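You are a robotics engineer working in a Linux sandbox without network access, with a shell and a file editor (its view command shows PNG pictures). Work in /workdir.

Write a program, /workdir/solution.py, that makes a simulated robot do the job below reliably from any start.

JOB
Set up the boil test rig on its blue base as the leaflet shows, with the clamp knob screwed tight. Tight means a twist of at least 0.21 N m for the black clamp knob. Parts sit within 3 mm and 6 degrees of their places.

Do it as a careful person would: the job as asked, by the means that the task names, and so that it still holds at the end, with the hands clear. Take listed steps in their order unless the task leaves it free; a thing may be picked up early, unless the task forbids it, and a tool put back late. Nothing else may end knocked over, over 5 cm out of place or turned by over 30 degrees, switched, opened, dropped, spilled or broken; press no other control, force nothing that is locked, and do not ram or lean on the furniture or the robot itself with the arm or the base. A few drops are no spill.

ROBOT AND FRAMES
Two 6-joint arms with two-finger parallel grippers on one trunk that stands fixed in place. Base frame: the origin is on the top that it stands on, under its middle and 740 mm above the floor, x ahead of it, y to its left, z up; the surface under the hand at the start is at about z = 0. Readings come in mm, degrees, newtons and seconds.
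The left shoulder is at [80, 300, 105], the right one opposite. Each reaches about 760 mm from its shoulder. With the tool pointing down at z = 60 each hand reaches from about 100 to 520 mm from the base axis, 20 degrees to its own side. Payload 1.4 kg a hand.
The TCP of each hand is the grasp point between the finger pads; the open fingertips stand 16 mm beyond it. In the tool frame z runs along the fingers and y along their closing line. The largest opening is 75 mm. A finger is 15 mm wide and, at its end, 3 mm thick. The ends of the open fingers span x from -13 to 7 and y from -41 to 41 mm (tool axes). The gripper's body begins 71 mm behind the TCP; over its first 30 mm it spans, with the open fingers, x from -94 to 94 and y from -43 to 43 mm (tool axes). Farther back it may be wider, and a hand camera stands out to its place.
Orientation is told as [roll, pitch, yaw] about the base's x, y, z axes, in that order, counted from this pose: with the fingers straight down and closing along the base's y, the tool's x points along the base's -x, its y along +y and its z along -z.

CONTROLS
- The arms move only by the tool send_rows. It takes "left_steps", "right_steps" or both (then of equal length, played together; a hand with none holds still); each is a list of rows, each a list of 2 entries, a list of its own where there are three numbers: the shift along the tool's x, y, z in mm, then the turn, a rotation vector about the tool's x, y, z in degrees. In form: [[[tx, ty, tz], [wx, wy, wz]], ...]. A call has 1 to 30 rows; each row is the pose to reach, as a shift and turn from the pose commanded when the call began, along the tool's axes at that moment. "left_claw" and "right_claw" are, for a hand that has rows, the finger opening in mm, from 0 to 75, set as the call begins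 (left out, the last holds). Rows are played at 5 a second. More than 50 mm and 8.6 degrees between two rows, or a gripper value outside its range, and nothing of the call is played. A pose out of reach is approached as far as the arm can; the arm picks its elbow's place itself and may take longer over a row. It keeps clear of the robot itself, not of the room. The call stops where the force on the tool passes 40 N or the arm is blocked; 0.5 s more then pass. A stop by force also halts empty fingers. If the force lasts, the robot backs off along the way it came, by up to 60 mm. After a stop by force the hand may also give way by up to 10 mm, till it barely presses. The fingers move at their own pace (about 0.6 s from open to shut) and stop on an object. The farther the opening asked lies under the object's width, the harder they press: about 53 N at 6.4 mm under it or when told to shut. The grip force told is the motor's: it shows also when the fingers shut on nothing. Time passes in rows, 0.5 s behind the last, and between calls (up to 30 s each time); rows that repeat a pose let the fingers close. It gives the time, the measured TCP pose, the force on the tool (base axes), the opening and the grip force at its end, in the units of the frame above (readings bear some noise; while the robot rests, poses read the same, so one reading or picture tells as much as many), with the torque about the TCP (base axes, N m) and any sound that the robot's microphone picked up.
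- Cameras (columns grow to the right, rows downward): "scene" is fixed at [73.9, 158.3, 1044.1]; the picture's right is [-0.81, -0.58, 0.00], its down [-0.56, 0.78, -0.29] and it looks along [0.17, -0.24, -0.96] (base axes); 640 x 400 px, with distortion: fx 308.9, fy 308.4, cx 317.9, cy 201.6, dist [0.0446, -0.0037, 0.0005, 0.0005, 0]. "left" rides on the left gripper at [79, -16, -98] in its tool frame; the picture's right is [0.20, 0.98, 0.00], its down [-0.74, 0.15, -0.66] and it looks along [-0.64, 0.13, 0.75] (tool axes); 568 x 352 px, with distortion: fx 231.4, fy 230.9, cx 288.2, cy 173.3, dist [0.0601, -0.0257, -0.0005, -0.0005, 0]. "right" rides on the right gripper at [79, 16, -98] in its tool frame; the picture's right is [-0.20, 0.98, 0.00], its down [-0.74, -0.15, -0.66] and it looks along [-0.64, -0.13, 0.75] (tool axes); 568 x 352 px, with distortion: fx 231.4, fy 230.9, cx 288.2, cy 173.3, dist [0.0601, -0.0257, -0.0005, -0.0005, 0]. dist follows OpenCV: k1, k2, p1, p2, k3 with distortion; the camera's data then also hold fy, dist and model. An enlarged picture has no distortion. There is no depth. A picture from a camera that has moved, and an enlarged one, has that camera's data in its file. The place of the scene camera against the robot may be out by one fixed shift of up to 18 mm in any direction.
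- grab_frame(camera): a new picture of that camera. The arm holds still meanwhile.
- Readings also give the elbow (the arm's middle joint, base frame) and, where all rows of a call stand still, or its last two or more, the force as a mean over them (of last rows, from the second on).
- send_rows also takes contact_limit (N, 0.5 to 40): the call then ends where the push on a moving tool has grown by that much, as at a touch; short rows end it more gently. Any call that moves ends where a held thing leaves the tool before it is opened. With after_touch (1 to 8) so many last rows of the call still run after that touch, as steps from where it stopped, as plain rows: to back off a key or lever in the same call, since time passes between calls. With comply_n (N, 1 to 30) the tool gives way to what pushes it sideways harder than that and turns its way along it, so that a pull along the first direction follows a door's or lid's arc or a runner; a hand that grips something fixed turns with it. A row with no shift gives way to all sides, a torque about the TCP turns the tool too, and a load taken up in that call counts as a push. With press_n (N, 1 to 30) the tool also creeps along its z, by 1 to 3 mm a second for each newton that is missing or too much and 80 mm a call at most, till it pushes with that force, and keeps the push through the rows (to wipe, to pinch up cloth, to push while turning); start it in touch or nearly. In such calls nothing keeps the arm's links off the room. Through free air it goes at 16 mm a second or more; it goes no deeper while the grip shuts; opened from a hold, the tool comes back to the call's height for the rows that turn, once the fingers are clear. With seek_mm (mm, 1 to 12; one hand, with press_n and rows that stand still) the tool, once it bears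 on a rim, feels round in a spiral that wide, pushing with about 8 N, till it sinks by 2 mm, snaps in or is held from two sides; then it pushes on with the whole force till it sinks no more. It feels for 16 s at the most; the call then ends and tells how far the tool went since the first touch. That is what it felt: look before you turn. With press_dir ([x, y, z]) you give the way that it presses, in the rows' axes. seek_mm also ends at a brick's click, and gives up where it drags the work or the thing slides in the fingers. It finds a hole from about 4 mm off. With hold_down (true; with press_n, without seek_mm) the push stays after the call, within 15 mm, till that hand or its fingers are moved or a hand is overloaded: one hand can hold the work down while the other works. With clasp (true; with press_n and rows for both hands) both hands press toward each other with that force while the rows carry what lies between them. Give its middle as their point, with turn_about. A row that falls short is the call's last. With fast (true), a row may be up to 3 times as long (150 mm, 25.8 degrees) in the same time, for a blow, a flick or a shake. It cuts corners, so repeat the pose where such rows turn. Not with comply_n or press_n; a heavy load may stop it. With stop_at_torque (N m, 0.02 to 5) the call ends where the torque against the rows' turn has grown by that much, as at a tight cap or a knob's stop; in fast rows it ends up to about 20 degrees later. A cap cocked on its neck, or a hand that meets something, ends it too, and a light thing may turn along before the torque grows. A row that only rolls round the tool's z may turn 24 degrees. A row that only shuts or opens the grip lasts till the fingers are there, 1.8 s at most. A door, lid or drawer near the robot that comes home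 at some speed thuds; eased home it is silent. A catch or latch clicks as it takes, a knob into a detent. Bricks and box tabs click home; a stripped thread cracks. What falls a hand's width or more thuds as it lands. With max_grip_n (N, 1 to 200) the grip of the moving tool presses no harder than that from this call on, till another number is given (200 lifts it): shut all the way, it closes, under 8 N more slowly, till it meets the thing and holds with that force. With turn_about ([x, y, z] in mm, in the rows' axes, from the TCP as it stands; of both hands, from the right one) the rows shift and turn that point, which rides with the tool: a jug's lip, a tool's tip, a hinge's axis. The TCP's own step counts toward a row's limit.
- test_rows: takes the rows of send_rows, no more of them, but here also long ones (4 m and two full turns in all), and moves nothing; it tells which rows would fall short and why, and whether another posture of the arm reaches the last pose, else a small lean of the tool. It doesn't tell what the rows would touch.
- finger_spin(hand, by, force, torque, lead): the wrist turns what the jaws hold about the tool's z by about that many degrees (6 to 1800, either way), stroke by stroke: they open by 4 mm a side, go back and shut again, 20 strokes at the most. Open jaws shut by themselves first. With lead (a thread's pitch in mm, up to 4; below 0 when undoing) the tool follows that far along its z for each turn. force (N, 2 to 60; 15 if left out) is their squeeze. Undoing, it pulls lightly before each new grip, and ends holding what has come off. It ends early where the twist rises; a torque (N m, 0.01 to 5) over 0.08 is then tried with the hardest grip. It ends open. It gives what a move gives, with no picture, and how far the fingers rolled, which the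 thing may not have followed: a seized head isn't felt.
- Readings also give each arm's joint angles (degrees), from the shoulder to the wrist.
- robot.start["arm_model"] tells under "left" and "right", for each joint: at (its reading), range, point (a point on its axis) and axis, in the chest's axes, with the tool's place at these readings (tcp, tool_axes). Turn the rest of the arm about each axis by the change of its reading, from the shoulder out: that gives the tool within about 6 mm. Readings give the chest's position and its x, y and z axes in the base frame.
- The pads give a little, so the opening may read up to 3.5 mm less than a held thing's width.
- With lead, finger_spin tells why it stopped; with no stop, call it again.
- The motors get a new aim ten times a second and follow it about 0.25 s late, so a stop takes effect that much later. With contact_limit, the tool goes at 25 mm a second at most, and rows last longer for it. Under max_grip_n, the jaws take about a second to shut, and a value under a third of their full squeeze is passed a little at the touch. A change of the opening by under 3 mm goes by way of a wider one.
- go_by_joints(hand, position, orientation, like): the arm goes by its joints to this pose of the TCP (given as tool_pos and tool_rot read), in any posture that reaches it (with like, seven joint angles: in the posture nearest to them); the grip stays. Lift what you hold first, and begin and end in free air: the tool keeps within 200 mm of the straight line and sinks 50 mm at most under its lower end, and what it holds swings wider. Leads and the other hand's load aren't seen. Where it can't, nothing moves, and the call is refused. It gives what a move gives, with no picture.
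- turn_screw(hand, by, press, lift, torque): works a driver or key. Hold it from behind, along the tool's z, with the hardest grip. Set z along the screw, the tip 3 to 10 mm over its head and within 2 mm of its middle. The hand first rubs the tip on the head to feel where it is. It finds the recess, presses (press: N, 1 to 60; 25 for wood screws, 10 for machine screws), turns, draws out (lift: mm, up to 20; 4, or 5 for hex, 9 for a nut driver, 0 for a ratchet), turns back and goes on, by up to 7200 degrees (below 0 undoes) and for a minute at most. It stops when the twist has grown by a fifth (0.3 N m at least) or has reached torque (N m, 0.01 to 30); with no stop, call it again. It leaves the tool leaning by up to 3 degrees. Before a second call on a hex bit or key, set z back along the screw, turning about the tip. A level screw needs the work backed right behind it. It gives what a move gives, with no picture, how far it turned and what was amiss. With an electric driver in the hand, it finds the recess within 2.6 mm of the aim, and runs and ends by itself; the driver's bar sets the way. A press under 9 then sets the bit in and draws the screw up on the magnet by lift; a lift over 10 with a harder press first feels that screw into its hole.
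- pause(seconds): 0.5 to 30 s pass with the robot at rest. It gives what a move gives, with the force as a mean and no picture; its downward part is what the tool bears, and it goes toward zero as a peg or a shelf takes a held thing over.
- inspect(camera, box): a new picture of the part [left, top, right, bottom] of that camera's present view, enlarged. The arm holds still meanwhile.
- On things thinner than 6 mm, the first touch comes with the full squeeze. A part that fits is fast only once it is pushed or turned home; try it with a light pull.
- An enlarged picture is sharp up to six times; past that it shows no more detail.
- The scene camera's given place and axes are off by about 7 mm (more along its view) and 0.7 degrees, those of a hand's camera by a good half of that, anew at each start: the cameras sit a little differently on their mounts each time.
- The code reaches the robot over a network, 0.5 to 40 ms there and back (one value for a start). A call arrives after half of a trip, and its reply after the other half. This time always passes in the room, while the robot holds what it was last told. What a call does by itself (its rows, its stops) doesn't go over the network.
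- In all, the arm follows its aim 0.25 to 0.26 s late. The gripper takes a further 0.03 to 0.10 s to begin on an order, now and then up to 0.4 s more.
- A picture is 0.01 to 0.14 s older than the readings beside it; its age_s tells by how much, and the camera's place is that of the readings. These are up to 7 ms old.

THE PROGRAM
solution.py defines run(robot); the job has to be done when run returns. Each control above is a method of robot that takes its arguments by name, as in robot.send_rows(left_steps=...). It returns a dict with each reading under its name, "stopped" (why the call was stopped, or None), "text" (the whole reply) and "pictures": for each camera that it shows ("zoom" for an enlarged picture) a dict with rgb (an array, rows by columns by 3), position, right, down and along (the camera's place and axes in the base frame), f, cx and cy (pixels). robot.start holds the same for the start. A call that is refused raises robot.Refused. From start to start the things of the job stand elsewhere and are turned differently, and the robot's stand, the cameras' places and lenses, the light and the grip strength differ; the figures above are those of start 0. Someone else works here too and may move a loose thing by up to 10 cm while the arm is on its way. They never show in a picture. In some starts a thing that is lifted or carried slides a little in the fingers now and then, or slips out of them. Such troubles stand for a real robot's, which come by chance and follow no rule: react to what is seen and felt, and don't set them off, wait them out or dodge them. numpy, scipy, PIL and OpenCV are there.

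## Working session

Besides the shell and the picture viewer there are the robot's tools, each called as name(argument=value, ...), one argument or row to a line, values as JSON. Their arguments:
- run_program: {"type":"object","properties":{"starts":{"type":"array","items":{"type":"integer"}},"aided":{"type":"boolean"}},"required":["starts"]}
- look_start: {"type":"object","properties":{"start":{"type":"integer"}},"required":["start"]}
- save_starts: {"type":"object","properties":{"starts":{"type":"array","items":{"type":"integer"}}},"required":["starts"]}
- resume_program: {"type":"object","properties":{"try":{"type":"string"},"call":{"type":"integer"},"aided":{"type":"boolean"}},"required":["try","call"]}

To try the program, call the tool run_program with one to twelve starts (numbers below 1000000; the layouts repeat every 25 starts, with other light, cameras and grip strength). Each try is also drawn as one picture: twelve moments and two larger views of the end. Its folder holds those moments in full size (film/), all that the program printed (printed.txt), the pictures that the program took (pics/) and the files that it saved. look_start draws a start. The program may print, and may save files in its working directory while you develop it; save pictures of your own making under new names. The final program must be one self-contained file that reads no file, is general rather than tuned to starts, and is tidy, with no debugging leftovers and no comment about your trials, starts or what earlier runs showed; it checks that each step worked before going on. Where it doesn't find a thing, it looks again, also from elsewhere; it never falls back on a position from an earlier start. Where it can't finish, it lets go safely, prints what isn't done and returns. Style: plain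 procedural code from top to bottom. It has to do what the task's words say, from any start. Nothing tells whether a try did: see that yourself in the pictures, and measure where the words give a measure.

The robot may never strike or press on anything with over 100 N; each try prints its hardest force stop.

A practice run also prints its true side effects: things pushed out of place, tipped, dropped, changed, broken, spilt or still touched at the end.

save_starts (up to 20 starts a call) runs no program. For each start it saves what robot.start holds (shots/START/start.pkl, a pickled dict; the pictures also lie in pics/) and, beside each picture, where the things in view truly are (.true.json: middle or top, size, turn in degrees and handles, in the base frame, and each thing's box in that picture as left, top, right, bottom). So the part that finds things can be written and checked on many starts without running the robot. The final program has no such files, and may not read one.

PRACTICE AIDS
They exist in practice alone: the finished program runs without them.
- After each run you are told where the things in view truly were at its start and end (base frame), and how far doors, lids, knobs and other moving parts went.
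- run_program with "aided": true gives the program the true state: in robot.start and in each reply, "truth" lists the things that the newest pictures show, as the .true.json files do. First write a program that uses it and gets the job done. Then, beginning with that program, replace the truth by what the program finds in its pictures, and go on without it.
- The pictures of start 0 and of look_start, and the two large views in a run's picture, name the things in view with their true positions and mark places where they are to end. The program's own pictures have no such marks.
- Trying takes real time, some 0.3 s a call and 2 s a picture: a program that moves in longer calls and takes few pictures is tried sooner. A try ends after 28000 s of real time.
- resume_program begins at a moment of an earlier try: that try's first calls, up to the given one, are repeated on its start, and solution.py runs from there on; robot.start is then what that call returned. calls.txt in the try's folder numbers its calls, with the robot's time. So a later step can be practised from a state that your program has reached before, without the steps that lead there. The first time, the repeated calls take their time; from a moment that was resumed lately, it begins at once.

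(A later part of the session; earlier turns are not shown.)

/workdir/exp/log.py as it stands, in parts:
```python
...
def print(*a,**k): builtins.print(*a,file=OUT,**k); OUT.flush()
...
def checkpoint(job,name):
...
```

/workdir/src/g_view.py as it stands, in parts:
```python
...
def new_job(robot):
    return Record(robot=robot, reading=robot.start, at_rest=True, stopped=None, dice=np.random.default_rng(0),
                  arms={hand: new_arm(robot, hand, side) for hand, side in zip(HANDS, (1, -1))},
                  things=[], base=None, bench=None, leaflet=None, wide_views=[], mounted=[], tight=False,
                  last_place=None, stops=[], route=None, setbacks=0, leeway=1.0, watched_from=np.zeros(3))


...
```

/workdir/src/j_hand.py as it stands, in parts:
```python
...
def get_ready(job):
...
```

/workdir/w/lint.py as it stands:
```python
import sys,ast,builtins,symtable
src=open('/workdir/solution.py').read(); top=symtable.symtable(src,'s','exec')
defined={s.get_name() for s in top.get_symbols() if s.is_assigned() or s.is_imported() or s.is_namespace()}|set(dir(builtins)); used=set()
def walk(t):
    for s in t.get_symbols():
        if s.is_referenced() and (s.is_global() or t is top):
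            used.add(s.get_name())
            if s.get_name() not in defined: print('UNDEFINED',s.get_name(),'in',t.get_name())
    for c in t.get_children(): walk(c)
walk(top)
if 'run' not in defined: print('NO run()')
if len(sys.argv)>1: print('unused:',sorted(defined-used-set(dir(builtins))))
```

```bash
cd /workdir; cat exp/log.py exp/wrap.py exp/e12.py exp/e20.py mk.sh; ls runs | tail -14; for s in 202 221; do d=runs/043_start$s; cat $d/printed.txt | head -8; wc -l $d/calls.txt; grep -n "left the tool" $d/calls.txt | cut -c1-220; done; cat w/at.py; cat src/b_mesh.py
```

```text
# ---- development logging (not part of the final program)
import pickle, time, traceback, os, sys, builtins
np.set_printoptions(precision=2,suppress=True,linewidth=200)
LOG=[]; COUNT=[0]; OUT=open('out.txt','w',buffering=1)
def print(*a,**k): builtins.print(*a,file=OUT,**k); OUT.flush()
def flush():
    pickle.dump(LOG,open('log_%03d.pkl'%((COUNT[0]-1)//200),'wb')); LOG.clear()
def keep(tag,**kw):
    LOG.append(dict(tag=tag,**kw)); COUNT[0]+=1
    if len(LOG)==200: flush()
def pack(pic):
    p={k:v for k,v in pic.items() if k in('f','centre','size','pose','joints')}
    p['jpg']=cv2.imencode('.jpg',pic['rgb'],[cv2.IMWRITE_JPEG_QUALITY,93,cv2.IMWRITE_JPEG_SAMPLING_FACTOR,cv2.IMWRITE_JPEG_SAMPLING_FACTOR_444])[1]; p['hand']=pic['arm'].hand
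    return p
def state(job):
    return dict(time=job.reading['time'],things=[(t.kind.name,t.pose,t.held,t.seated) for t in job.things],bench=job.bench,setbacks=job.setbacks,
      arms={h:dict(error=a.error,given_mount=a.given_mount,tool=tool_pose(job,a),opening=opening_of(job,a),hold=a.hold,aim=a.aim,home=a.home,foot=a.foot,load=a.load and job.things.index(a.load)) for h,a in job.arms.items()})
def slim(r): return {k:v for k,v in r.items() if k not in('text','pictures')}
_look=look
def look(job,arm,*a,**k):
    p=_look(job,arm,*a,**k); p['n']=COUNT[0]; keep('pic',by=sys._getframe(1).f_code.co_name,pic=pack(p),state=state(job),reading=slim(job.reading),call=job.robot.calls); return p
_play=play
def play(job,arm,aims,*a,**k):
    done=_play(job,arm,aims,*a,**k); f=sys._getframe(1); by=[]
    while f and len(by)<4: by.append(f.f_code.co_name); f=f.f_back
    keep('play',by=by,hand=arm.hand,aims=aims,args=a,kw=k,reading=slim(job.reading),text=' '.join(x for x in job.reading['text'].split('\n') if x.startswith('heard')),tool=tool_pose(job,arm),call=job.robot.calls)
    if not done: print('  STOP',job.reading['time'],by[:3],job.stopped)
    return done
def save():
    print('cpu %.0f'%time.process_time())
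    if LOG: flush()
import types
class Counted:
    def __init__(s,robot): s.robot,s.calls,s.start,s.Refused=robot,0,robot.start,robot.Refused
    def __getattr__(s,name):
        def call(**k):
            s.calls+=1; r=getattr(s.robot,name)(**k)
            if name=='send_rows' and (r['stopped'] or 'short by' in r['text']) or name=='go_by_joints' or 'heard' in r['text']:
                keep('said',call=s.calls,name=name,time=r.get('time'),text=' | '.join(x for x in r['text'].split('\n') if not x.startswith(('left_','right_','chest','time','left joints','right joints'))))
            return r
        return call
_KINDS={k.name:k for k in [BASE,LEAFLET]+[st.kind for st in LEAFLET_STEPS]}
def checkpoint(job,name):
    class P(pickle.Pickler):
        def persistent_id(s,o):
            if o is job.robot: return 'robot'
            if o is job.wide_views: return 'none'
            if isinstance(o,Record) and _KINDS.get(getattr(o,'name',None)) is o: return o.name
        def reducer_override(s,o):
            return (types.SimpleNamespace,(),o.__dict__) if isinstance(o,Record) else NotImplemented
    job.stops=[]; job.reading=slim(job.reading)
    with open(f'ck_{name}_{job.robot.calls}.pkl','wb') as f: P(f).dump(job)
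def restore(robot,path):
    class U(pickle.Unpickler):
        def persistent_load(s,p): return robot if p=='robot' else [] if p=='none' else _KINDS[p]
        def find_class(s,m,n): return Record if n=='SimpleNamespace' else super().find_class(m,n)
    job=U(open(path,'rb')).load()
    for t in job.things: t.__dict__.setdefault('belief',0)
    return job

_refit=refit
def refit(track,sights,mm,count=400,tries=1):
    before=track.pose; ok=_refit(track,sights,mm,count,tries); by=sys._getframe(1).f_code.co_name
    kind=next((k.name for k in [BASE]+[st.kind for st in LEAFLET_STEPS] if k.shape is track.shape),None)
    tag={'first_sight':'take','watch_hold':'hold','check_seat':'seated','watch_knob':'knob'}.get(by,by)
    if kind: keep(tag,n=sights[0][0]['n'],ns=[s[0]['n'] for s in sights],kind=kind,before=before,pose=track.pose,share=track.share,in_view=track.in_view,tries=tries)
    if tag=='seated': SEATED.append(track)
    if by=='trim' and tries>20: print('   wide trim %.2f'%track.share,np.round(nudge_of(inverse(before)@track.pose,np.array([*POST,80])),1))
    return ok
SEATED=[]
_trim=trim
def trim(job,arm,pics,things):
    _trim(job,arm,pics,things); keep('trim',n=pics[0]['n'],hand=arm.hand,share=arm.rig.share,in_view=arm.rig.in_view,off=nudge_of(FOOT[arm.hand]@inverse(arm.foot),apply(job.base.pose,(0,0,80))))
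_take=take
def take(job,thing,plan):
    print(f"{job.reading['time']:.0f} s {thing.kind.name} {plan.arm.hand[0]} {plan.cost:.1f} {'' if plan.route=='seat' else plan.route} ",end=''); keep('grip',kind=thing.kind.name,width=plan.width,state=state(job)); ok=_take(job,thing,plan); ok or print("  ! lies otherwise"); return ok
_put_in=put_in
def put_in(job,arm,step,viewers,drop):
    left=_put_in(job,arm,step,viewers,drop); print(f"   left {left:.1f}/{drop:.0f} {len(viewers)}",end=''); return left
_lower=lower
def lower(job,arm,T,rises,steer,push=5.0):
    left=_lower(job,arm,T,rises,steer,push); keep('lower',left=left,rises=np.round(rises,1),off=apply(tool_pose(job,arm)@arm.hold,arm.load.kind.foot)-apply(T@arm.hold,arm.load.kind.foot))
    if left>max(min(rises),0)+2.5: print(f'   held up at {left:.1f}',end='')
    return left
_misfit=misfit
def misfit(job,step,T):
    m=_misfit(job,step,T); t=max(SEATED[-2:],key=lambda t:t.share)
    print(f"   seen {t.share:.2f} {t.in_view:.2f} misfit {m:.1f}",np.round(nudge_of(inverse(job.base.pose@step.place)@T,step.kind.middle),1)[:5 if len(step.kind.same)>=ROUND else 6]); return m
_plan_strokes=plan_strokes
def plan_strokes(job,knob):
    p=_plan_strokes(job,knob); print(f"{job.reading['time']:.0f} s strokes of {p.stroke} {p.arm.hand} cost {p.cost:.1f}"); return p
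TW=[]
_twist_felt=twist_felt
def twist_felt(job,arm,axis):
    t=_twist_felt(job,arm,axis); TW.append(t); keep('twist',felt=t,off=apply(tool_pose(job,arm),PINCH)-axis); return t
_turn_once=turn_once
def turn_once(job,plan,axis,leap):
    TW.clear(); a,firm=_turn_once(job,plan,axis,leap); keep('sway',sways=plan.sways[::15].copy())
    if firm or a<plan.stroke: print('   firm' if firm else '   cut',a,np.round(TW[-7:],2),'z %.1f'%apply(inverse(job.base.pose),axis)[2])
    return a,firm
def _said(s,*a): Exception.__init__(s,*a); builtins.print('  !',end=' ',file=OUT) if sys._getframe(1).f_code.co_name not in('find_path','take_view') else 0
Trouble.__init__=_said
def run(robot):
    try: run2(Counted(robot))
    except Trouble as t: builtins.print('GAVE UP',t)
    except Exception: builtins.print(''.join(traceback.format_exc().splitlines(True)[-7:]))
    finally: save()
def run2(robot):
    job=new_job(robot)
    try:
        get_ready(job); job.wide_views.clear()
        print(job.reading['time'],job.base.pose[:2,3],len(loose(job)))
        for i,st in enumerate(LEAFLET_STEPS):
            checkpoint(job,i); mount(job,st)
        builtins.print('ALL DONE',job.reading['time'])
    except Trouble as t: builtins.print('GAVE UP',t)
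    withdraw(job)
    keep('end',state=state(job))
class Reached(Exception): pass
def seat_of(job,step): return job.base.pose@step.place
def seat(job,arm,step,tool,drop): raise Reached
_pass_on=pass_on
def pass_on(job,giver,plan):
    print(f"{job.reading['time']:.0f} s pass {giver.load.kind.name} to {plan.arm.hand[0]} w{plan.width} cost {plan.cost:.1f} call {job.robot.calls}",end=' '); _pass_on(job,giver,plan)
    print('ok, hold off',np.round(nudge_of(inverse(plan.arm.hold)@inverse(plan.beside)@giver.hold,plan.arm.load.kind.middle),1),plan.arm.tries_left)
def lay(job,arm,R):
    job.stops=[(0.,T) for T in free_places(job,arm.load,spin(Z,np.arange(0,360,45.))@R)]; put_aside(job,arm)
def sabotage(job,step,tilt):
    R=turn(X*tilt)
    for _ in range(6):
        try:
            if not holders(job): fetch(job,step)
            arm=holders(job)[0]; on={}
            for a in job.arms.values():
                t=R@holds_of(a,step.kind).tools[:,:3,:3]; on[a]=np.where((np.abs(t[:,2,1])<.1)&(t[:,2,2]<-.85),-20,np.inf)
            plan=plan_pass(job,arm,step.kind,inverse(arm.hold),arm.grip_width,on)
            if plan.cost==np.inf: raise Trouble('no pass')
            pass_on(job,arm,plan); break
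        except Trouble as t: print(t)
    lay(job,holders(job)[0],R)
def run2(robot):
    job=new_job(robot); get_ready(job); job.wide_views.clear(); checkpoint(job,0)
    todo=[[(10,90),(0,180),(5,180)],[(8,180),(10,270),(3,180)]][int(job.base.pose[1,3]>50)]
    for i,tilt in todo:
        st=LEAFLET_STEPS[i]; job.setbacks=0
        try:
            sabotage(job,st,tilt); print('-- laid wrong'); mount(job,st)
        except Reached: builtins.print('RIGHTED',st.kind.name,job.reading['time']); lay(job,holders(job)[0],np.eye(3))
        except Trouble as t: builtins.print('FAILED',st.kind.name,t); withdraw(job)
    withdraw(job)
#!/bin/bash
cat "$@" > /workdir/solution.py; python /workdir/w/lint.py
042_start195
042_start197
043_start200
043_start202
043_start203
043_start206
043_start209
043_start210
043_start211
043_start212
043_start214
043_start216
043_start221
043_start224
the heat tile is not where it was
the draft screen slipped out of the fingers
the draft screen is not where it was
the draft screen is not where it was
the draft screen is not where it was
the draft screen is not where it was
the draft screen is not where it was
the draft screen is not where it was
1745 runs/043_start202/calls.txt
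the simmer ring slipped out of the fingers
the pot ring slipped out of the fingers
the thermometer sits askew
the draft screen slipped out of the fingers
the left arm did not get through
the draft screen is not where it was
the draft screen is not where it was
the draft screen is not where it was
1876 runs/043_start221/calls.txt
# crops around a base-frame point in all pictures of a run that show it: at.py RUN x y z call_a call_b [half_mm] [step]
import sys,glob,os,cv2,json,numpy as np
d='/workdir/runs/'+sys.argv[1]; P=np.array(list(map(float,sys.argv[2:5]))); a,b=map(int,sys.argv[5:7]); half=float(sys.argv[7]) if len(sys.argv)>7 else 70; step=int(sys.argv[8]) if len(sys.argv)>8 else 1
t={int(c[0]):float(c[1]) for c in (l.split() for l in open(d+'/calls.txt')) if c[0].isdigit()}
fs=sorted(glob.glob(d+'/pics/*_zoom.png'),key=lambda f:int(os.path.basename(f).split('_')[0])); tiles=[]; last=-99
for f in fs:
    n=int(os.path.basename(f).split('_')[0])
    if not a<=n<=b or n-last<step: continue
    j=json.load(open(f[:-3]+'json')); v=P-np.array(j['position']); c=np.array([v@j['right'],v@j['down'],v@j['along']])
    if c[2]<40: continue
    im=cv2.imread(f); u=c[:2]/c[2]*j['f']+[j['cx'],j['cy']]; r=half/c[2]*j['f']
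    if not(0<u[0]<im.shape[1] and 0<u[1]<im.shape[0]) or r<25: continue
    M=np.array([[100/r,0,100-100/r*u[0]],[0,100/r,100-100/r*u[1]]]); im=cv2.warpAffine(im,M,(200,200),flags=cv2.INTER_CUBIC); im=(255*(im/255.)**.75).astype(np.uint8)
    cv2.putText(im,'%d %.0fs'%(n,t.get(n,0)),(2,12),0,0.42,(0,255,255),1); tiles.append(im); last=n
print(len(tiles)); tiles=tiles[:48]
while len(tiles)%8: tiles.append(0*tiles[0])
cv2.imwrite('/workdir/w/a.png',np.vstack([np.hstack(tiles[i:i+8]) for i in range(0,len(tiles),8)]))


# ---------------------------------------------------------------- meshes

def loft(rings, closed=False):
    """A solid through a row of outlines with equally many points; capped, or closed on itself like a tyre."""
    rings = np.asarray(rings, float)
    m, n = rings.shape[:2]
    i, j = np.meshgrid(np.arange(m if closed else m - 1), np.arange(n), indexing="ij")
    a, b, c, d = (((i + di) % m * n + (j + dj) % n).ravel() for di, dj in ((0, 0), (0, 1), (1, 1), (1, 0)))
    faces = [np.stack([a, b, c], 1), np.stack([a, c, d], 1)]
    if not closed:
        k = np.arange(1, n - 1)
        faces += [np.stack([0 * k, k + 1, k], 1), np.stack([0 * k, k, k + 1], 1) + (m - 1) * n]
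    return rings.reshape(-1, 3), np.vstack(faces)


def lathe(profile, at=(0, 0), closed=False, sides=40):
    """Turn a profile of (radius, height) about an upright axis."""
    a = np.arange(sides) * 2 * math.pi / sides
    grow = 1 + (1 - math.cos(math.pi / sides)) * 2 / 3
    return loft([np.stack([at[0] + grow * r * np.cos(a), at[1] + grow * r * np.sin(a), z + 0 * a], 1)
                 for r, z in profile], closed)


def prism(profile, at=(0, 0), closed=False):
    """A solid of rectangular sections (half length in x, half length in y, height)."""
    return loft([[(at[0] + sx * hx, at[1] + sy * hy, z) for sx, sy in ((1, 1), (-1, 1), (-1, -1), (1, -1))]
                 for hx, hy, z in profile], closed)


def square(profile, at=(0, 0), closed=False):
    return prism([(h, h, z) for h, z in profile], at, closed)


def placed(T, solid):
    return apply(T, solid[0]), solid[1]


def mesh(*solids, sharp=0.85):
    """Join solids and list their edges with the two faces at each; sharp is the cosine under which a fold shows."""
    starts = np.cumsum([0] + [len(v) for v, _ in solids])
    V = np.vstack([v for v, _ in solids])
    F = np.vstack([f + s for (_, f), s in zip(solids, starts)])
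    N = unit(np.cross(V[F[:, 1]] - V[F[:, 0]], V[F[:, 2]] - V[F[:, 0]]))
    ends = np.sort(np.stack([F, np.roll(F, -1, 1)], 2).reshape(-1, 2), 1)
    order = np.lexsort(ends.T)
    ends, sides = ends[order][::2], (order // 3).reshape(-1, 2)
    bend = (N[sides[:, 0]] * N[sides[:, 1]]).sum(1)
    real = bend < 0.99999
    middle = (V.min(0) + V.max(0)) / 2
    return {"V": V, "F": F, "N": N, "D": (N * V[F[:, 0]]).sum(1), "ends": ends[real], "sides": sides[real],
            "fold": bend[real] < sharp, "middle": middle, "radius": np.linalg.norm(V - middle, axis=1).max()}


def hidden(shape, eye, points, margin=0.5):
    """Which points does the shape hide from the eye? All in the shape's own frame."""
    rays = points - eye
    to_middle = shape["middle"] - eye
    along = np.clip(rays @ to_middle / (rays * rays).sum(1), 0, 1)
    near = np.flatnonzero(np.linalg.norm(along[:, None] * rays - to_middle, axis=1) < shape["radius"])
    result = np.zeros(len(points), bool)
    height = shape["N"] @ eye - shape["D"]
    front = height > 0
    if len(near) and front.any():
        a, b, c = (shape["V"][shape["F"][front]] - eye).transpose(1, 0, 2)
        rays = rays[near].astype(np.float32)
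        walls = [rays @ np.cross(u, v).astype(np.float32).T for u, v in ((b, a), (c, b), (a, c))]
        i, j = np.nonzero((walls[0] >= 0) & (walls[1] >= 0) & (walls[2] >= 0))
        slope = (rays[i] * shape["N"][front][j]).sum(1)
        reach = -height[front][j] / np.minimum(slope, -1e-9)
        result[near[i[(1 - reach) * np.linalg.norm(rays[i], axis=1) > margin]]] = True
    return result


def edge_points(shape, eye, count, wanted=None):
    """About count points along the edges that show from the eye, of those that wanted() picks.

    Gives their places, their directions, the length that each counts for, and what share of all was picked.
    """
    front = (shape["N"] @ eye > shape["D"])[shape["sides"]]
    outline = front[:, 0] != front[:, 1]
    use = np.flatnonzero(outline | (front[:, 0] & shape["fold"]))
    a, b = shape["V"][shape["ends"][use]].transpose(1, 0, 2)
    length = np.linalg.norm(np.cross(b - a, unit(a - eye)), axis=1) + 1e-9
    total, share = np.cumsum(length), 1.0
    for _ in range(2):
        spots = np.arange(0.5, count / max(share, 0.05)) * total[-1] / count * max(share, 0.05)
        k = np.searchsorted(total[:-1], spots)
        points = b[k] - ((total[k] - spots) / length[k])[:, None] * (b - a)[k]
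        keep = wanted(points) if wanted else np.ones(len(k), bool)
        share = keep.mean()
        if share > 0.6:
            break
    keep[keep] = ~hidden(shape, eye, points[keep])
    return points[keep], unit(b - a)[k[keep]], np.where(outline[use][k[keep]], 1.0, 0.7) * total[-1] / len(k), share
```

```bash
cd /workdir; cat src/c_fit.py; tail -5 runs/043_start202/calls.txt | cut -c1-300; ls runs/043_start202/pics | tail -5
```

```text
# ---------------------------------------------------------------- pictures and edge fitting
# A picture keeps its lens data and its tones on a log scale, so that edges count alike in light and shade.
# It may also tell which of its cells are clear of all that is known already; then only those count.

CELL = 4
CHANCE = 0.42
POINTS_PER_CLUE = 6.0
LOG_TONE = np.log(np.arange(256) + 20.0).astype(np.float32)


def picture_of(shot):
    rgb = np.ascontiguousarray(shot["rgb"])
    return {"rgb": rgb, "tone": cv2.GaussianBlur(LOG_TONE[rgb], (0, 0), 0.7), "f": float(shot["f"]),
            "centre": np.array([shot["cx"], shot["cy"]], float), "size": np.array(rgb.shape[1::-1])}


def project(pic, points):
    return pic["f"] * points[..., :2] / np.maximum(points[..., 2:], 1.0) + pic["centre"]


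def in_frame(pic, points, border=3):
    uv = project(pic, points)
    inside = (points[..., 2] > 15) & (uv >= border).all(-1) & (uv < pic["size"] - 1 - border).all(-1)
    if "clear" in pic:
        inside[inside] = pic["clear"][tuple(uv[inside].astype(int).T // CELL)]
    return inside


def sample(image, uv):
    return cv2.remap(image, uv.astype(np.float32), None, cv2.INTER_LINEAR, borderMode=cv2.BORDER_REPLICATE)


def visible_edges(pic, shape, T, count, blockers=()):
    """The shape's edge points that the picture shows; T and the blockers' poses are in the camera's frame."""
    points, ways, worth, share = edge_points(shape, inverse(T)[:3, 3], count,
                                             lambda points: in_frame(pic, apply(T, points)))
    keep = np.ones(len(points), bool)
    for other, To in blockers:
        back = inverse(To)
        keep[keep] = ~hidden(other, back[:3, 3], apply(back @ T, points[keep]))
    return points[keep], ways[keep], worth[keep], share * keep.sum() / max(len(keep), 1)


def edge_normals(pic, T, points, ways):
    seen = apply(T, points)
    uv = project(pic, seen)
    along = unit(project(pic, seen + 0.1 * ways @ T[:3, :3].T) - uv)
    return uv, np.stack([-along[:, 1], along[:, 0]], 1), along


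def edge_strength(pic, uv, across, along, offsets):
    """How sharply the tone changes across each edge at each offset, less what changes along it."""
    spots = uv[:, None] + offsets[None, :, None] * across[:, None]

    def tone(a, b):
        return sample(pic["tone"], spots + (a * across + b * along)[:, None])

    corners = tone(1, 1.5), tone(1, -1.5), tone(-1, 1.5), tone(-1, -1.5)
    step = np.linalg.norm(corners[0] + corners[1] - corners[2] - corners[3] + tone(1, 0) - tone(-1, 0), axis=2) / 3
    drift = np.linalg.norm(corners[0] - corners[1] + corners[2] - corners[3], axis=2) / 3
    return np.maximum(step - drift, 0)


def edge_candidates(pic, uv, across, along, reach):
    """For each point, the offsets of the edges found across it and how much each counts (0 to 1)."""
    offsets = np.arange(-reach - 1, reach + 2.0)
    g = edge_strength(pic, uv, across, along, offsets)
    before, here, after = g[:, :-2], g[:, 1:-1], g[:, 2:]
    peak = (here > before) & (here >= after)
    exact = offsets[1:-1] + np.clip(0.5 * (after - before) / np.maximum(2 * here - before - after, 1e-6), -0.5, 0.5)
    weight = np.where(peak, here ** 2 / (here ** 2 + 0.06 ** 2), 0)
    weight = weight * (0.5 + 0.5 * here / (here.max(1, keepdims=True) + 1e-6))
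    best = np.argsort(-weight, 1)[:, :5]
    return np.take_along_axis(exact, best, 1), np.take_along_axis(weight, best, 1)


def match(found, weight, offset, spread):
    """Each point's distance to the edge that best explains it, and the trust in that."""
    likely = weight * np.exp(-0.5 * ((found - offset[:, None]) / spread) ** 2)
    total = likely.sum(1)
    return (likely * found).sum(1) / np.maximum(total, 1e-9) - offset, total / (total + 0.15)


def motion_rows(pic, T, points, across, middle):
    """Pixels that each point moves across its edge per mm and degree of the shape's own motion."""
    seen = apply(T, points)
    flat = seen[:, :2] / seen[:, 2:]
    pull = np.column_stack([across, -(across * flat).sum(1)]) * (pic["f"] / seen[:, 2:]) @ T[:3, :3]
    return np.hstack([pull, np.radians(np.cross(points - middle, pull))])


def nudge(step, middle):
    R = turn(step[3:])
    return pose(middle + step[:3] - R @ middle, R)


def nudge_of(T, middle):
    return np.concatenate([apply(T, middle) - middle, rotvec_of(T[:3, :3])])


def fit_pose(shape, T, sights, prior, reach=(10, 5, 2.5), count=320, start=np.zeros(6)):
    """Move a shape from T, nudged by start, till its edges lie on those in the pictures.

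    sights holds (picture, camera pose, blockers); prior is the information (6 x 6) that holds the shape to T, on
    its own axes. Gives the pose, the share of its edges that is in view, the share of these that was found, the
    evidence (the length found beyond chance) and the information that the pictures add.
    """
    middle = shape["middle"]
    fit = Record(pose=T @ nudge(start, middle), in_view=0.0, share=0.0, evidence=0.0, told=np.zeros((6, 6)))
    for pixels in reach:
        data, fit.in_view = [], 0.0
        for pic, C, blockers in sights:
            back = inverse(C)
            points, ways, worth, in_view = visible_edges(pic, shape, back @ fit.pose, count,
                                                         [(m, back @ To) for m, To in blockers])
            fit.in_view = max(fit.in_view, in_view)
            if len(points) > 5:
                uv, across, along = edge_normals(pic, back @ fit.pose, points, ways)
                data.append((motion_rows(pic, back @ fit.pose, points, across, middle), worth,
                             *edge_candidates(pic, uv, across, along, math.ceil(max(1.5 * pixels, 4)))))
        if not data:
            break
        J, worth, found, weight = (np.concatenate(column) for column in zip(*data))
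        gone, step = nudge_of(inverse(T) @ fit.pose, middle), np.zeros(6)
        for spread in pixels * np.array([0.8, 0.8, 0.65, 0.5, 0.4, 0.4]):
            miss, trust = match(found, weight, J @ step, spread)
            w = trust * worth / (worth.max() * POINTS_PER_CLUE * max(spread, 1.0) ** 2)
            fit.told = J.T @ (J * w[:, None])
            step += np.linalg.solve(fit.told + prior, J.T @ (w * miss) - prior @ (gone + step))
        met = (weight * np.exp(-0.5 * ((found - (J @ step)[:, None]) / max(0.55 * reach[-1], 1.3)) ** 2)).max(1)
        fit.pose = fit.pose @ nudge(step, middle)
        fit.share, fit.evidence = met @ worth / worth.sum(), (met - CHANCE) @ worth
    return fit


def held_by(mm, degrees):
    return np.diag(1.0 / np.concatenate([np.broadcast_to(mm, 3), np.broadcast_to(degrees, 3)]) ** 2)


def edge_maps(pic, shrink):
    """For eight directions, how much of an edge runs that way at each pixel of the shrunk picture."""
    tone = cv2.resize(pic["tone"], None, fx=1 / shrink, fy=1 / shrink, interpolation=cv2.INTER_AREA)
    gx, gy = (cv2.Sobel(tone, cv2.CV_32F, dx, 1 - dx, scale=0.25) for dx in (1, 0))
    xx, xy, yy = (gx * gx).sum(2), (gx * gy).sum(2), (gy * gy).sum(2)
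    power = np.hypot(xx - yy, 2 * xy) * (pic["shown"][::shrink, ::shrink][:len(xx), :len(xx)] if "shown" in pic else 1)
    way, strength = np.arctan2(2 * xy, xx - yy), power / (power + 0.08 ** 2)
    maps = [strength * np.maximum(np.cos(way - k * math.pi / 4), 0) ** 2 for k in range(8)]
    return np.array([cv2.GaussianBlur(here, (0, 0), 0.8) - 0.6 * cv2.blur(here, (13, 13)) for here in maps], np.float32)


def outline_of(kind, eye):
    """The kind's edge points as seen from about that direction."""
    cell = tuple(np.round(5 * unit(eye - kind.middle)))
    if cell not in kind.outlines:
        kind.outlines[cell] = edge_points(kind.shape, kind.middle + 350 * unit(cell), 130)[:3]
    return kind.outlines[cell]


def best_shifts(pic, kind, poses, pixels, shrink):
    """Slide the edges over the picture for each pose in the camera's frame; its best score and shift in pixels."""
    r = int(pixels / shrink)
    maps = np.pad(edge_maps(pic, shrink), [(0, 0)] + [(2 * r + 1, 2 * r + 1)] * 2)
    windows = np.lib.stride_tricks.sliding_window_view(maps, (2 * r + 1, 2 * r + 1), (1, 2))
    found = []
    for T in poses:
        points, ways, worth = outline_of(kind, -T[:3, 3] @ T[:3, :3])
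        uv, across, _ = edge_normals(pic, T, points, ways)
        x, y = np.clip(np.round((uv + 0.5) / shrink + r + 0.5), 0, np.array(windows.shape[2:0:-1]) - 1).astype(int).T
        directions = np.round(np.arctan2(across[:, 1], across[:, 0]) * 8 / math.pi).astype(int) % 8
        score = np.einsum("n,nyx->xy", worth.astype(np.float32), windows[directions, y, x]) - 0.15 * worth.sum()
        found.append((score.max(), shrink * (np.array(np.unravel_index(score.argmax(), score.shape), float) - r)))
    return found
1741 2230.6 s send_rows
1742 2235.1 s send_rows
1743 2236.2 s pause
1744 2236.2 s inspect
1745 2242.1 s send_rows
995_zoom.png
996_zoom.json
996_zoom.png
997_zoom.json
997_zoom.png
```

```bash
cd /workdir; python w/at.py 043_start202 341 268 10 1500 1745 60 1; cp w/a.png w/b.png; python w/at.py 043_start221 377 165 17 1600 1876 70 1; python - <<'E'
import cv2,numpy as np
a,b=cv2.imread('/workdir/w/b.png'),cv2.imread('/workdir/w/a.png'); print(a.shape,b.shape)
cv2.imwrite('/workdir/w/c.png',np.vstack([a[:400],b[:400]]))
E
cat > exp/e30.py <<'E'
def run2(robot):
    job=new_job(robot); get_ready(job); job.wide_views.clear(); checkpoint(job,0)
E
./mk.sh src/[a-j]_*.py exp/log.py exp/wrap.py exp/e30.py; ls shots | head -3; ls runs/0*/ck_13* 2>/dev/null | tail -8
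```

```text
43
28
(1200, 1600, 3) (800, 1600, 3)
0
1
10
runs/039_start132/ck_13_1497.pkl
runs/039_start133/ck_13_1478.pkl
runs/039_start137/ck_13_1561.pkl
runs/039_start138/ck_13_1499.pkl
runs/039_start140/ck_13_1469.pkl
runs/039_start143/ck_13_1423.pkl
runs/039_start144/ck_13_1405.pkl
runs/039_start147/ck_13_1451.pkl
```

View /workdir/w/c.png

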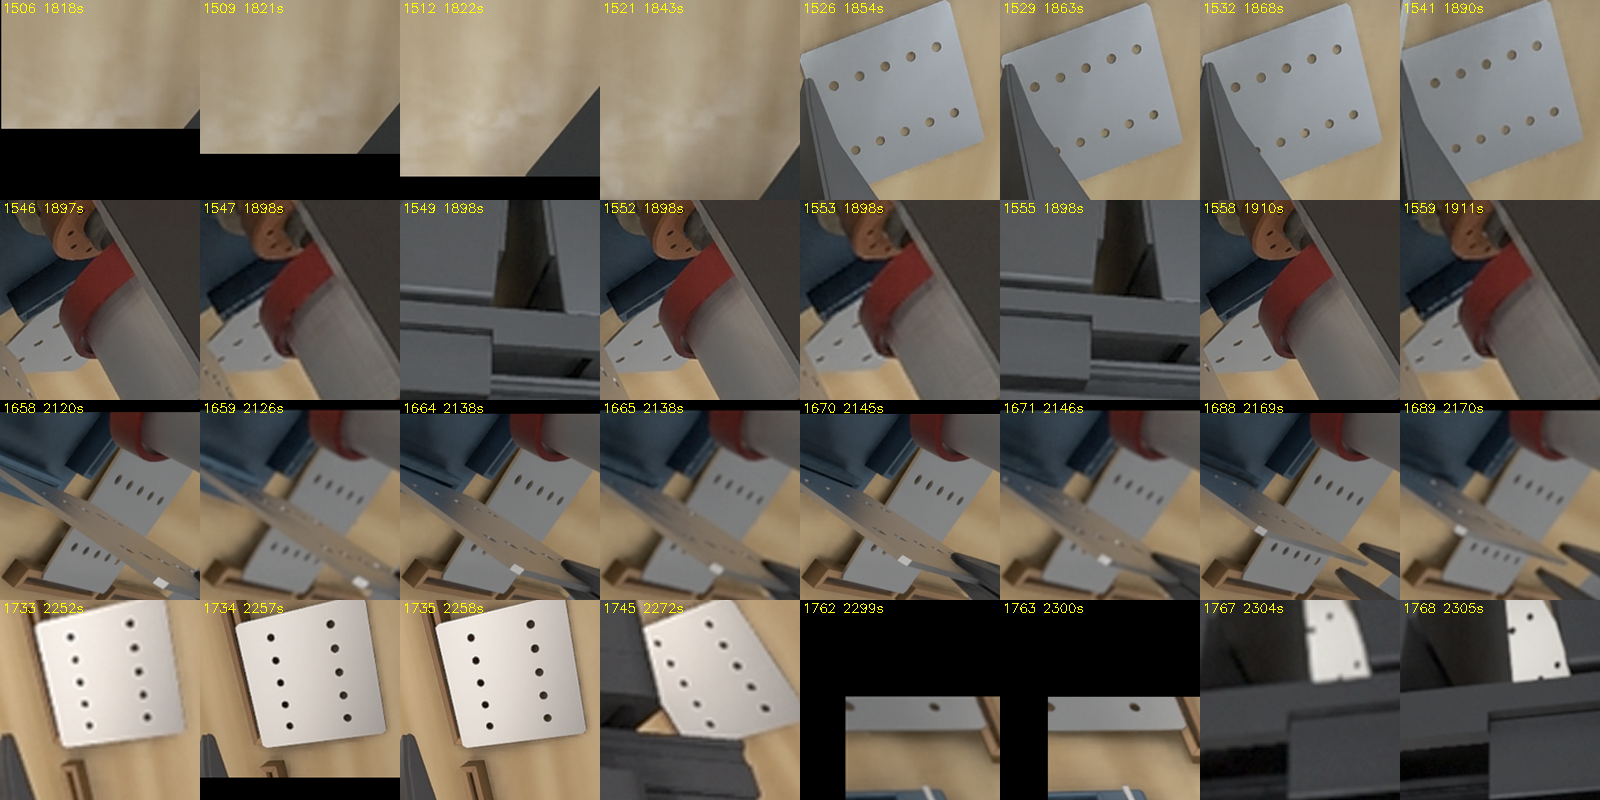

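run_program(
  starts=[202,221],
)

```text
start 202: the program ran to its end; ended at 173 s after 104 calls; force stops 0; side effects: none; picture: runs/044_start202/film.png
truly, at the start (base frame, mm): round heat tile middle [359.0, 419.0, 16.0], turned 87.0 degrees; brass test burner middle [374.0, 350.0, 20.0], turned -108.0 degrees; white wick roll middle [520.0, 316.0, 11.0], turned 90.0 degrees; copper simmer ring middle [399.0, -78.0, 15.0], turned -82.0 degrees; black spacer middle [318.0, -261.0, 39.0], turned -28.0 degrees; black spacer middle [268.0, -282.0, 39.0], turned -163.0 degrees; red pot ring middle [39.0, -140.0, 10.0], turned 6.0 degrees; small test pot middle [130.0, 162.0, 25.0], turned -16.0 degrees; cork lid middle [361.0, 511.0, 9.0], turned -54.0 degrees; orange probe bung middle [199.0, 8.0, 18.0], turned 139.0 degrees; green probe arm middle [470.0, -257.0, 19.0], turned -89.0 degrees; dial thermometer middle [180.0, -67.0, 21.0], turned -147.0 degrees; draft screen middle [425.0, 255.0, 54.0], turned -90.0 degrees; draft screen middle [425.0, 380.0, 54.0], turned -90.0 degrees; black clamp knob middle [216.0, -361.0, 11.0], turned 31.0 degrees; boil test rig board middle [344.0, 80.0, 25.0], turned -90.0 degrees
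truly, at the end (base frame, mm): round heat tile middle [359.0, 419.0, 16.0], turned 87.0 degrees; brass test burner middle [374.0, 350.0, 20.0], turned -108.0 degrees; white wick roll middle [520.0, 316.0, 11.0], turned 90.0 degrees; copper simmer ring middle [399.0, -78.0, 15.0], turned -82.0 degrees; black spacer middle [318.0, -261.0, 39.0], turned -28.0 degrees; black spacer middle [268.0, -282.0, 39.0], turned -163.0 degrees; red pot ring middle [39.0, -140.0, 10.0], turned 6.0 degrees; small test pot middle [130.0, 162.0, 25.0], turned -16.0 degrees; cork lid middle [361.0, 511.0, 9.0], turned -54.0 degrees; orange probe bung middle [199.0, 8.0, 18.0], turned 139.0 degrees; green probe arm middle [470.0, -257.0, 19.0], turned -89.0 degrees; dial thermometer middle [180.0, -67.0, 21.0], turned -147.0 degrees; draft screen middle [425.0, 255.0, 54.0], turned -90.0 degrees; draft screen middle [425.0, 380.0, 54.0], turned -90.0 degrees; black clamp knob middle [216.0, -361.0, 11.0], turned 31.0 degrees; teal pack towel middle [165.0, -662.0, 21.0]

start 221: the program ran to its end; ended at 197 s after 118 calls; force stops 0; side effects: none; picture: runs/044_start221/film.png
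truly, at the start (base frame, mm): round heat tile middle [60.0, 99.0, 7.0], turned 31.0 degrees; brass test burner middle [197.0, -53.0, 20.0], turned -78.0 degrees; white wick roll middle [202.0, 57.0, 24.0], turned 124.0 degrees; copper simmer ring middle [265.0, 121.0, 15.0], turned -5.0 degrees; black spacer middle [546.0, -252.0, 12.0], turned 95.0 degrees; black spacer middle [447.0, -201.0, 39.0], turned 179.0 degrees; red pot ring middle [258.0, -478.0, 10.0], turned 15.0 degrees; small test pot middle [360.0, 409.0, 25.0], turned -146.0 degrees; cork lid middle [177.0, 331.0, 14.0], turned 168.0 degrees; orange probe bung middle [379.0, -208.0, 18.0], turned -19.0 degrees; green probe arm middle [379.0, -407.0, 18.0], turned -90.0 degrees; dial thermometer middle [177.0, -314.0, 21.0], turned -27.0 degrees; draft screen middle [425.0, 155.0, 54.0], turned -90.0 degrees; draft screen middle [425.0, 280.0, 54.0], turned -90.0 degrees; black clamp knob middle [441.0, -279.0, 20.0], turned 19.0 degrees; blue rig base middle [314.0, -20.0, 102.0], turned -90.0 degrees
truly, at the end (base frame, mm): round heat tile middle [60.0, 99.0, 7.0], turned 31.0 degrees; brass test burner middle [197.0, -53.0, 20.0], turned -78.0 degrees; white wick roll middle [202.0, 57.0, 24.0], turned 124.0 degrees; copper simmer ring middle [265.0, 121.0, 15.0], turned -5.0 degrees; black spacer middle [546.0, -252.0, 12.0], turned 95.0 degrees; black spacer middle [447.0, -201.0, 39.0], turned 179.0 degrees; red pot ring middle [258.0, -478.0, 10.0], turned 15.0 degrees; small test pot middle [360.0, 409.0, 25.0], turned -146.0 degrees; cork lid middle [177.0, 331.0, 14.0], turned 168.0 degrees; orange probe bung middle [379.0, -208.0, 18.0], turned -19.0 degrees; green probe arm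 middle [379.0, -407.0, 18.0], turned -90.0 degrees; dial thermometer middle [177.0, -314.0, 21.0], turned -27.0 degrees; draft screen middle [425.0, 155.0, 54.0], turned -90.0 degrees; draft screen middle [425.0, 280.0, 54.0], turned -90.0 degrees; black clamp knob middle [441.0, -279.0, 20.0], turned 19.0 degrees; blue bandana middle [470.0, -768.0, 25.0]
```

```bash
cd /workdir; ls runs/044*/; cat w/v59.py; cat src/a_kin.py | sed -n 1,187p
```

```text
runs/044_start202/:
calls.txt
ck_0_104.pkl
film
film.png
log_000.pkl
out.txt
pics
printed.txt
solution.py

runs/044_start221/:
calls.txt
ck_0_118.pkl
film
film.png
log_000.pkl
out.txt
pics
printed.txt
solution.py
exec(open('dev.py').read())
XS=pickle.load(open('errs.pkl','rb'))
def base_of(s):
    for k in range(s%25,30,25):
      for f in glob.glob(f'/workdir/shots/{k}/pics/000_*.true.json'):
        for t in json.load(open(f))['things']:
            if t['name']=='blue rig base': return pose((*t['centre'][:2],9))
    for k in range(s%25,30,25):
      for f in glob.glob(f'/workdir/shots/{k}/pics/000_*.true.json'):
        for t in json.load(open(f))['things']:
            if t['name']=='boil test rig board': return pose((t['centre'][0]-30,t['centre'][1],9))
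    c=min((t['centre'] for t in truth(s) if t['kind']=='draft screen'),key=lambda c:c[1]); return pose((c[0]-111,c[1]-175,9))
LEAF={s:(T[1,3]-base_of(s)[1,3]) for s,T in pickle.load(open('leaf.pkl','rb')).items()}
def layout(s):
    job=new_job(Fake(s)); B=base_of(s); job.base=new_thing(job,BASE,B); job.bench=B; job.leaflet=new_thing(job,LEAFLET,B@pose((205,LEAF.get(s,-30),-9)))
    for i,a in enumerate(job.arms.values()): a.error=XS[(2*s+i)%6]
    park_arms(job) if 'park_arms' in globals() else 0
    for t in truth(s):
        k=K[t['kind']]
        if k is SCREEN: continue
        R=turn(Z*t['yaw'])@turn(X*(0 if t['tilt']<45 else t['tilt']))
        T=settled(job,k,pose(t['centre']-R@k.middle,R),t['centre']+1e5*Z); new_thing(job,k,T)
    for T in HOLDERS: new_thing(job,SCREEN,B@T)
    return job
def safe(job,t,st):
    if len(loose(job,st.kind))<2: return 0
    try: return plan_take(job,t,st,False).cost
    except Trouble: return 99
def lean_of(T): return math.degrees(math.atan2(-T[2,0],-T[2,2]))
if __name__=='__main__':
  for s in map(int,sys.argv[1:]):
    job=layout(s); out=[]
    for st in LEAFLET_STEPS:
        th=loose(job,st.kind); t0=time.time()
        if not th: th=[new_thing(job,st.kind,pose((200,0,50)))]; out.append(st.kind.name[:5]+' ?')
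        else:
          try:
            th.sort(key=lambda t:safe(job,t,st)); p=plan_take(job,th[0],st,False); G=inverse(th[0].pose)@p.tool
            w=ways_to_seat(job,p.arm,th[0],Record(tools=G[None],widths=np.array([p.width])),st)
            if st.kind in (SCREEN,THERMOMETER) or p.cost>9: out.append('%s %s%.0f/%.0f(%.0f)%s'%(st.kind.name[:5],p.arm.hand[0],lean_of(p.tool),p.cost,w.costs[0],'' if p.route=='seat' else ' '+p.route.upper()))
          except Trouble as e: out.append(st.kind.name[:5]+' NONE(%.0fs)'%(time.time()-t0))
        th[0].pose=seat_of(job,st); th[0].seated=True; job.mounted.append(th[0])
    print(s,job.base.pose[:2,3].astype(int),'|'.join(out),flush=True)
import math

import cv2
import numpy as np
from scipy.sparse.csgraph import dijkstra
from scipy.spatial.transform import Rotation


class Record:
    """A few named values."""

    def __init__(self, **values):
        self.__dict__.update(values)


class Trouble(Exception):
    """A step that could not be done as planned."""


# ---------------------------------------------------------------- poses
# A pose is a 4 x 4 matrix in millimetres, or an array of them; angles are in degrees.

X, Y, Z = np.eye(3)
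HANDS = ("left", "right")


def unit(v):
    v = np.asarray(v, float)
    return v / np.maximum(np.linalg.norm(v, axis=-1, keepdims=True), 1e-12)


def norm(v):
    return float(np.linalg.norm(v))


def turn(rotvec):
    return cv2.Rodrigues(np.radians(np.asarray(rotvec, float)))[0]


def spin(axis, angles):
    """Turns about one unit axis by an array of angles."""
    x, y, z = axis
    K, a = np.array([[0, -z, y], [z, 0, -x], [-y, x, 0]]), np.radians(angles)[..., None, None]
    return np.eye(3) + np.sin(a) * K + (1 - np.cos(a)) * (K @ K)


def rotvec_of(R):
    return Rotation.from_matrix(R).as_rotvec(degrees=True)


def pose(p=(0, 0, 0), R=np.eye(3)):
    T = np.zeros((np.shape(p)[:-1] or np.shape(R)[:-2]) + (4, 4))
    T[..., :3, :3], T[..., :3, 3], T[..., 3, 3] = R, p, 1
    return T


def inverse(T):
    back = np.swapaxes(T[..., :3, :3], -1, -2)
    return pose(-(back @ T[..., :3, 3:])[..., 0], back)


def apply(T, points):
    shift = T[..., None, :3, 3] if T.ndim > 2 and np.ndim(points) > 1 else T[..., :3, 3]
    return np.asarray(points, float) @ np.swapaxes(T[..., :3, :3], -1, -2) + shift


def shifted(T, shift):
    return pose(T[..., :3, 3] + shift, T[..., :3, :3])


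def turned(T, rotvec, about):
    R = turn(rotvec)
    return pose(about - R @ about, R) @ T


def angle_between(a, b):
    return math.degrees(math.acos(np.clip(unit(a) @ unit(b), -1, 1)))


def wrap(angle, period=360.0):
    return (angle + period / 2) % period - period / 2


def heading(angle):
    return np.array([math.cos(math.radians(angle)), math.sin(math.radians(angle)), 0.0])


def bearing(v):
    return math.degrees(math.atan2(v[1], v[0]))


def between(A, B, s):
    return pose(A[:3, 3] + s * (B[:3, 3] - A[:3, 3]), turn(s * rotvec_of(B[:3, :3] @ A[:3, :3].T)) @ A[:3, :3])


def gap(A, B):
    return norm(A[:3, 3] - B[:3, 3]), norm(rotvec_of(A[:3, :3] @ B[:3, :3].T))


TOOL_DOWN = np.diag([-1.0, 1.0, -1.0])


def tool_axes(yaw, lean):
    """Fingers closing level, leaning from straight down toward the heading yaw."""
    return turn(Z * yaw) @ turn(-Y * lean) @ TOOL_DOWN


# ---------------------------------------------------------------- arm kinematics
# Joint values here: swing, shoulder, elbow, wrist pitch, wrist yaw, roll, the same way round for both arms.

FOOT = {"left": pose([60, 300, 0]), "right": pose([60, -300, 0])}
SHOULDER = np.array([20.0, 0.0, 105.0])
UPPER_ARM = np.array([0.0, 0.0, 264.0])
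FOREARM = np.array([245.0, 0.0, 60.0])
WRIST = np.array([74.0, 0.0, 0.0])
FLANGE_TO_TOOL = pose([166.3, 0.0, -44.0], np.array([[0.0, 0, 1], [0, 1, 0], [-1, 0, 0]]))
JOINT_AXES = np.array([Z, Y, Y, Y, -Z, X])
JOINT_STEPS = np.array([0 * X, SHOULDER, UPPER_ARM, FOREARM, WRIST, 0 * X])
LOWEST = np.array([-148.0, -88, -60, -88, -82, -118])
HIGHEST = np.array([148.0, 118, 85, 88, 82, 118])
LINK_MASSES = ((1.47, (0, 0, 132)), (0.98, (122, 0, 54)), (0.47, (55, 0, 30)), (0.4, (30, 0, 0)), (0.6, (85, 0, 0)))
LEAST_WRIST_REACH = 60.0


def chain(foot, q):
    """The frames of the six links and of the tool, for one set of joint values or an array of them."""
    frames = [foot]
    for step, axis, angle in zip(JOINT_STEPS, JOINT_AXES, np.moveaxis(q, -1, 0)):
        frames.append(frames[-1] @ pose(step, spin(axis, angle)))
    return frames[1:] + [frames[-1] @ FLANGE_TO_TOOL]


def wrist_reach(q):
    """How far the wrist stands out from the swing axis; near it, a tool pose no longer tells the swing."""
    a, b, c = np.moveaxis(np.radians(np.cumsum(q[..., 1:4], -1)), -1, 0)
    elbow = SHOULDER[0] + UPPER_ARM[2] * np.sin(a)
    return elbow + FOREARM[0] * np.cos(b) + FOREARM[2] * np.sin(b) + WRIST[0] * np.cos(c)


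def joint_room(q):
    """About how many degrees a posture keeps from the joints' limits and from the swing axis."""
    return np.minimum(np.minimum(q - LOWEST, HIGHEST - q).min(-1), (wrist_reach(q) - LEAST_WRIST_REACH) / 3)


def joint_screws(frames):
    """For each joint a column: how one degree of it shifts and turns the hand's space at the foot."""
    links = np.stack(frames[:6], -3)
    axes = (links[..., :3, :3] @ JOINT_AXES[..., None])[..., 0]
    return np.swapaxes(np.concatenate([np.radians(np.cross(links[..., :3, 3], axes)), axes], -1), -1, -2)


def weight_torques(frames, screws):
    """The torques of the arm's own weight on its joints, in N m."""
    torques, mass, moment = np.zeros(screws.shape[:-1]), 0.0, 0.0
    for joint in range(5, 0, -1):
        kg, centre = LINK_MASSES[joint - 1]
        mass, moment = mass + kg, moment + kg * apply(frames[joint], centre)
        rise = mass * np.degrees(screws[..., 2, joint]) + np.cross(screws[..., 3:, joint], moment)[..., 2]
        torques[..., joint] = -0.00981 * rise
    return torques


def solve_joints(foot, T):
    """The joint values for tool poses; a pose out of reach gets an elbow beyond its limit."""
    T = inverse(foot) @ T
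    x, z = T[..., :3, 0], T[..., :3, 2]
    w = T[..., :3, 3] - 166.3 * z - 44.0 * x
    swing = np.arctan2(w[..., 1], w[..., 0])
    c, s = np.cos(swing), np.sin(swing)
    z_out, z_side = c * z[..., 0] + s * z[..., 1], c * z[..., 1] - s * z[..., 0]
    x_out = c * x[..., 0] + s * x[..., 1]
    y_out = c * T[..., 0, 1] + s * T[..., 1, 1]
    pitch = np.arctan2(-z[..., 2], z_out)
    yaw = -np.arcsin(np.clip(z_side, -1, 1))
    sp, cp = np.sin(pitch), np.cos(pitch)
    roll = np.arctan2(sp * y_out + cp * T[..., 2, 1], -(sp * x_out + cp * x[..., 2]))
    out = np.hypot(w[..., 0], w[..., 1]) - SHOULDER[0] - WRIST[0] * cp
    up = w[..., 2] - SHOULDER[2] + WRIST[0] * sp
    a, b, d = norm(UPPER_ARM), norm(FOREARM), np.hypot(out, up)
    shoulder = np.arctan2(out, up) - np.arccos(np.clip((a * a + d * d - b * b) / (2 * a * d), -1, 1))
    elbow = np.arccos(np.clip((d * d - a * a - b * b) / (2 * a * b), -1, 1)) - math.atan2(FOREARM[0], FOREARM[2])
    return np.degrees(np.stack([swing, shoulder, elbow, pitch - shoulder - elbow, yaw, roll], -1))


def joint_reading(hand, reading):
    a, side = reading[hand + "_joint angles"], -1 if hand == "left" else 1
    return np.array([side * a[0], a[1], a[3] - 90, a[4], side * (a[5] - 90), side * a[6]])
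```

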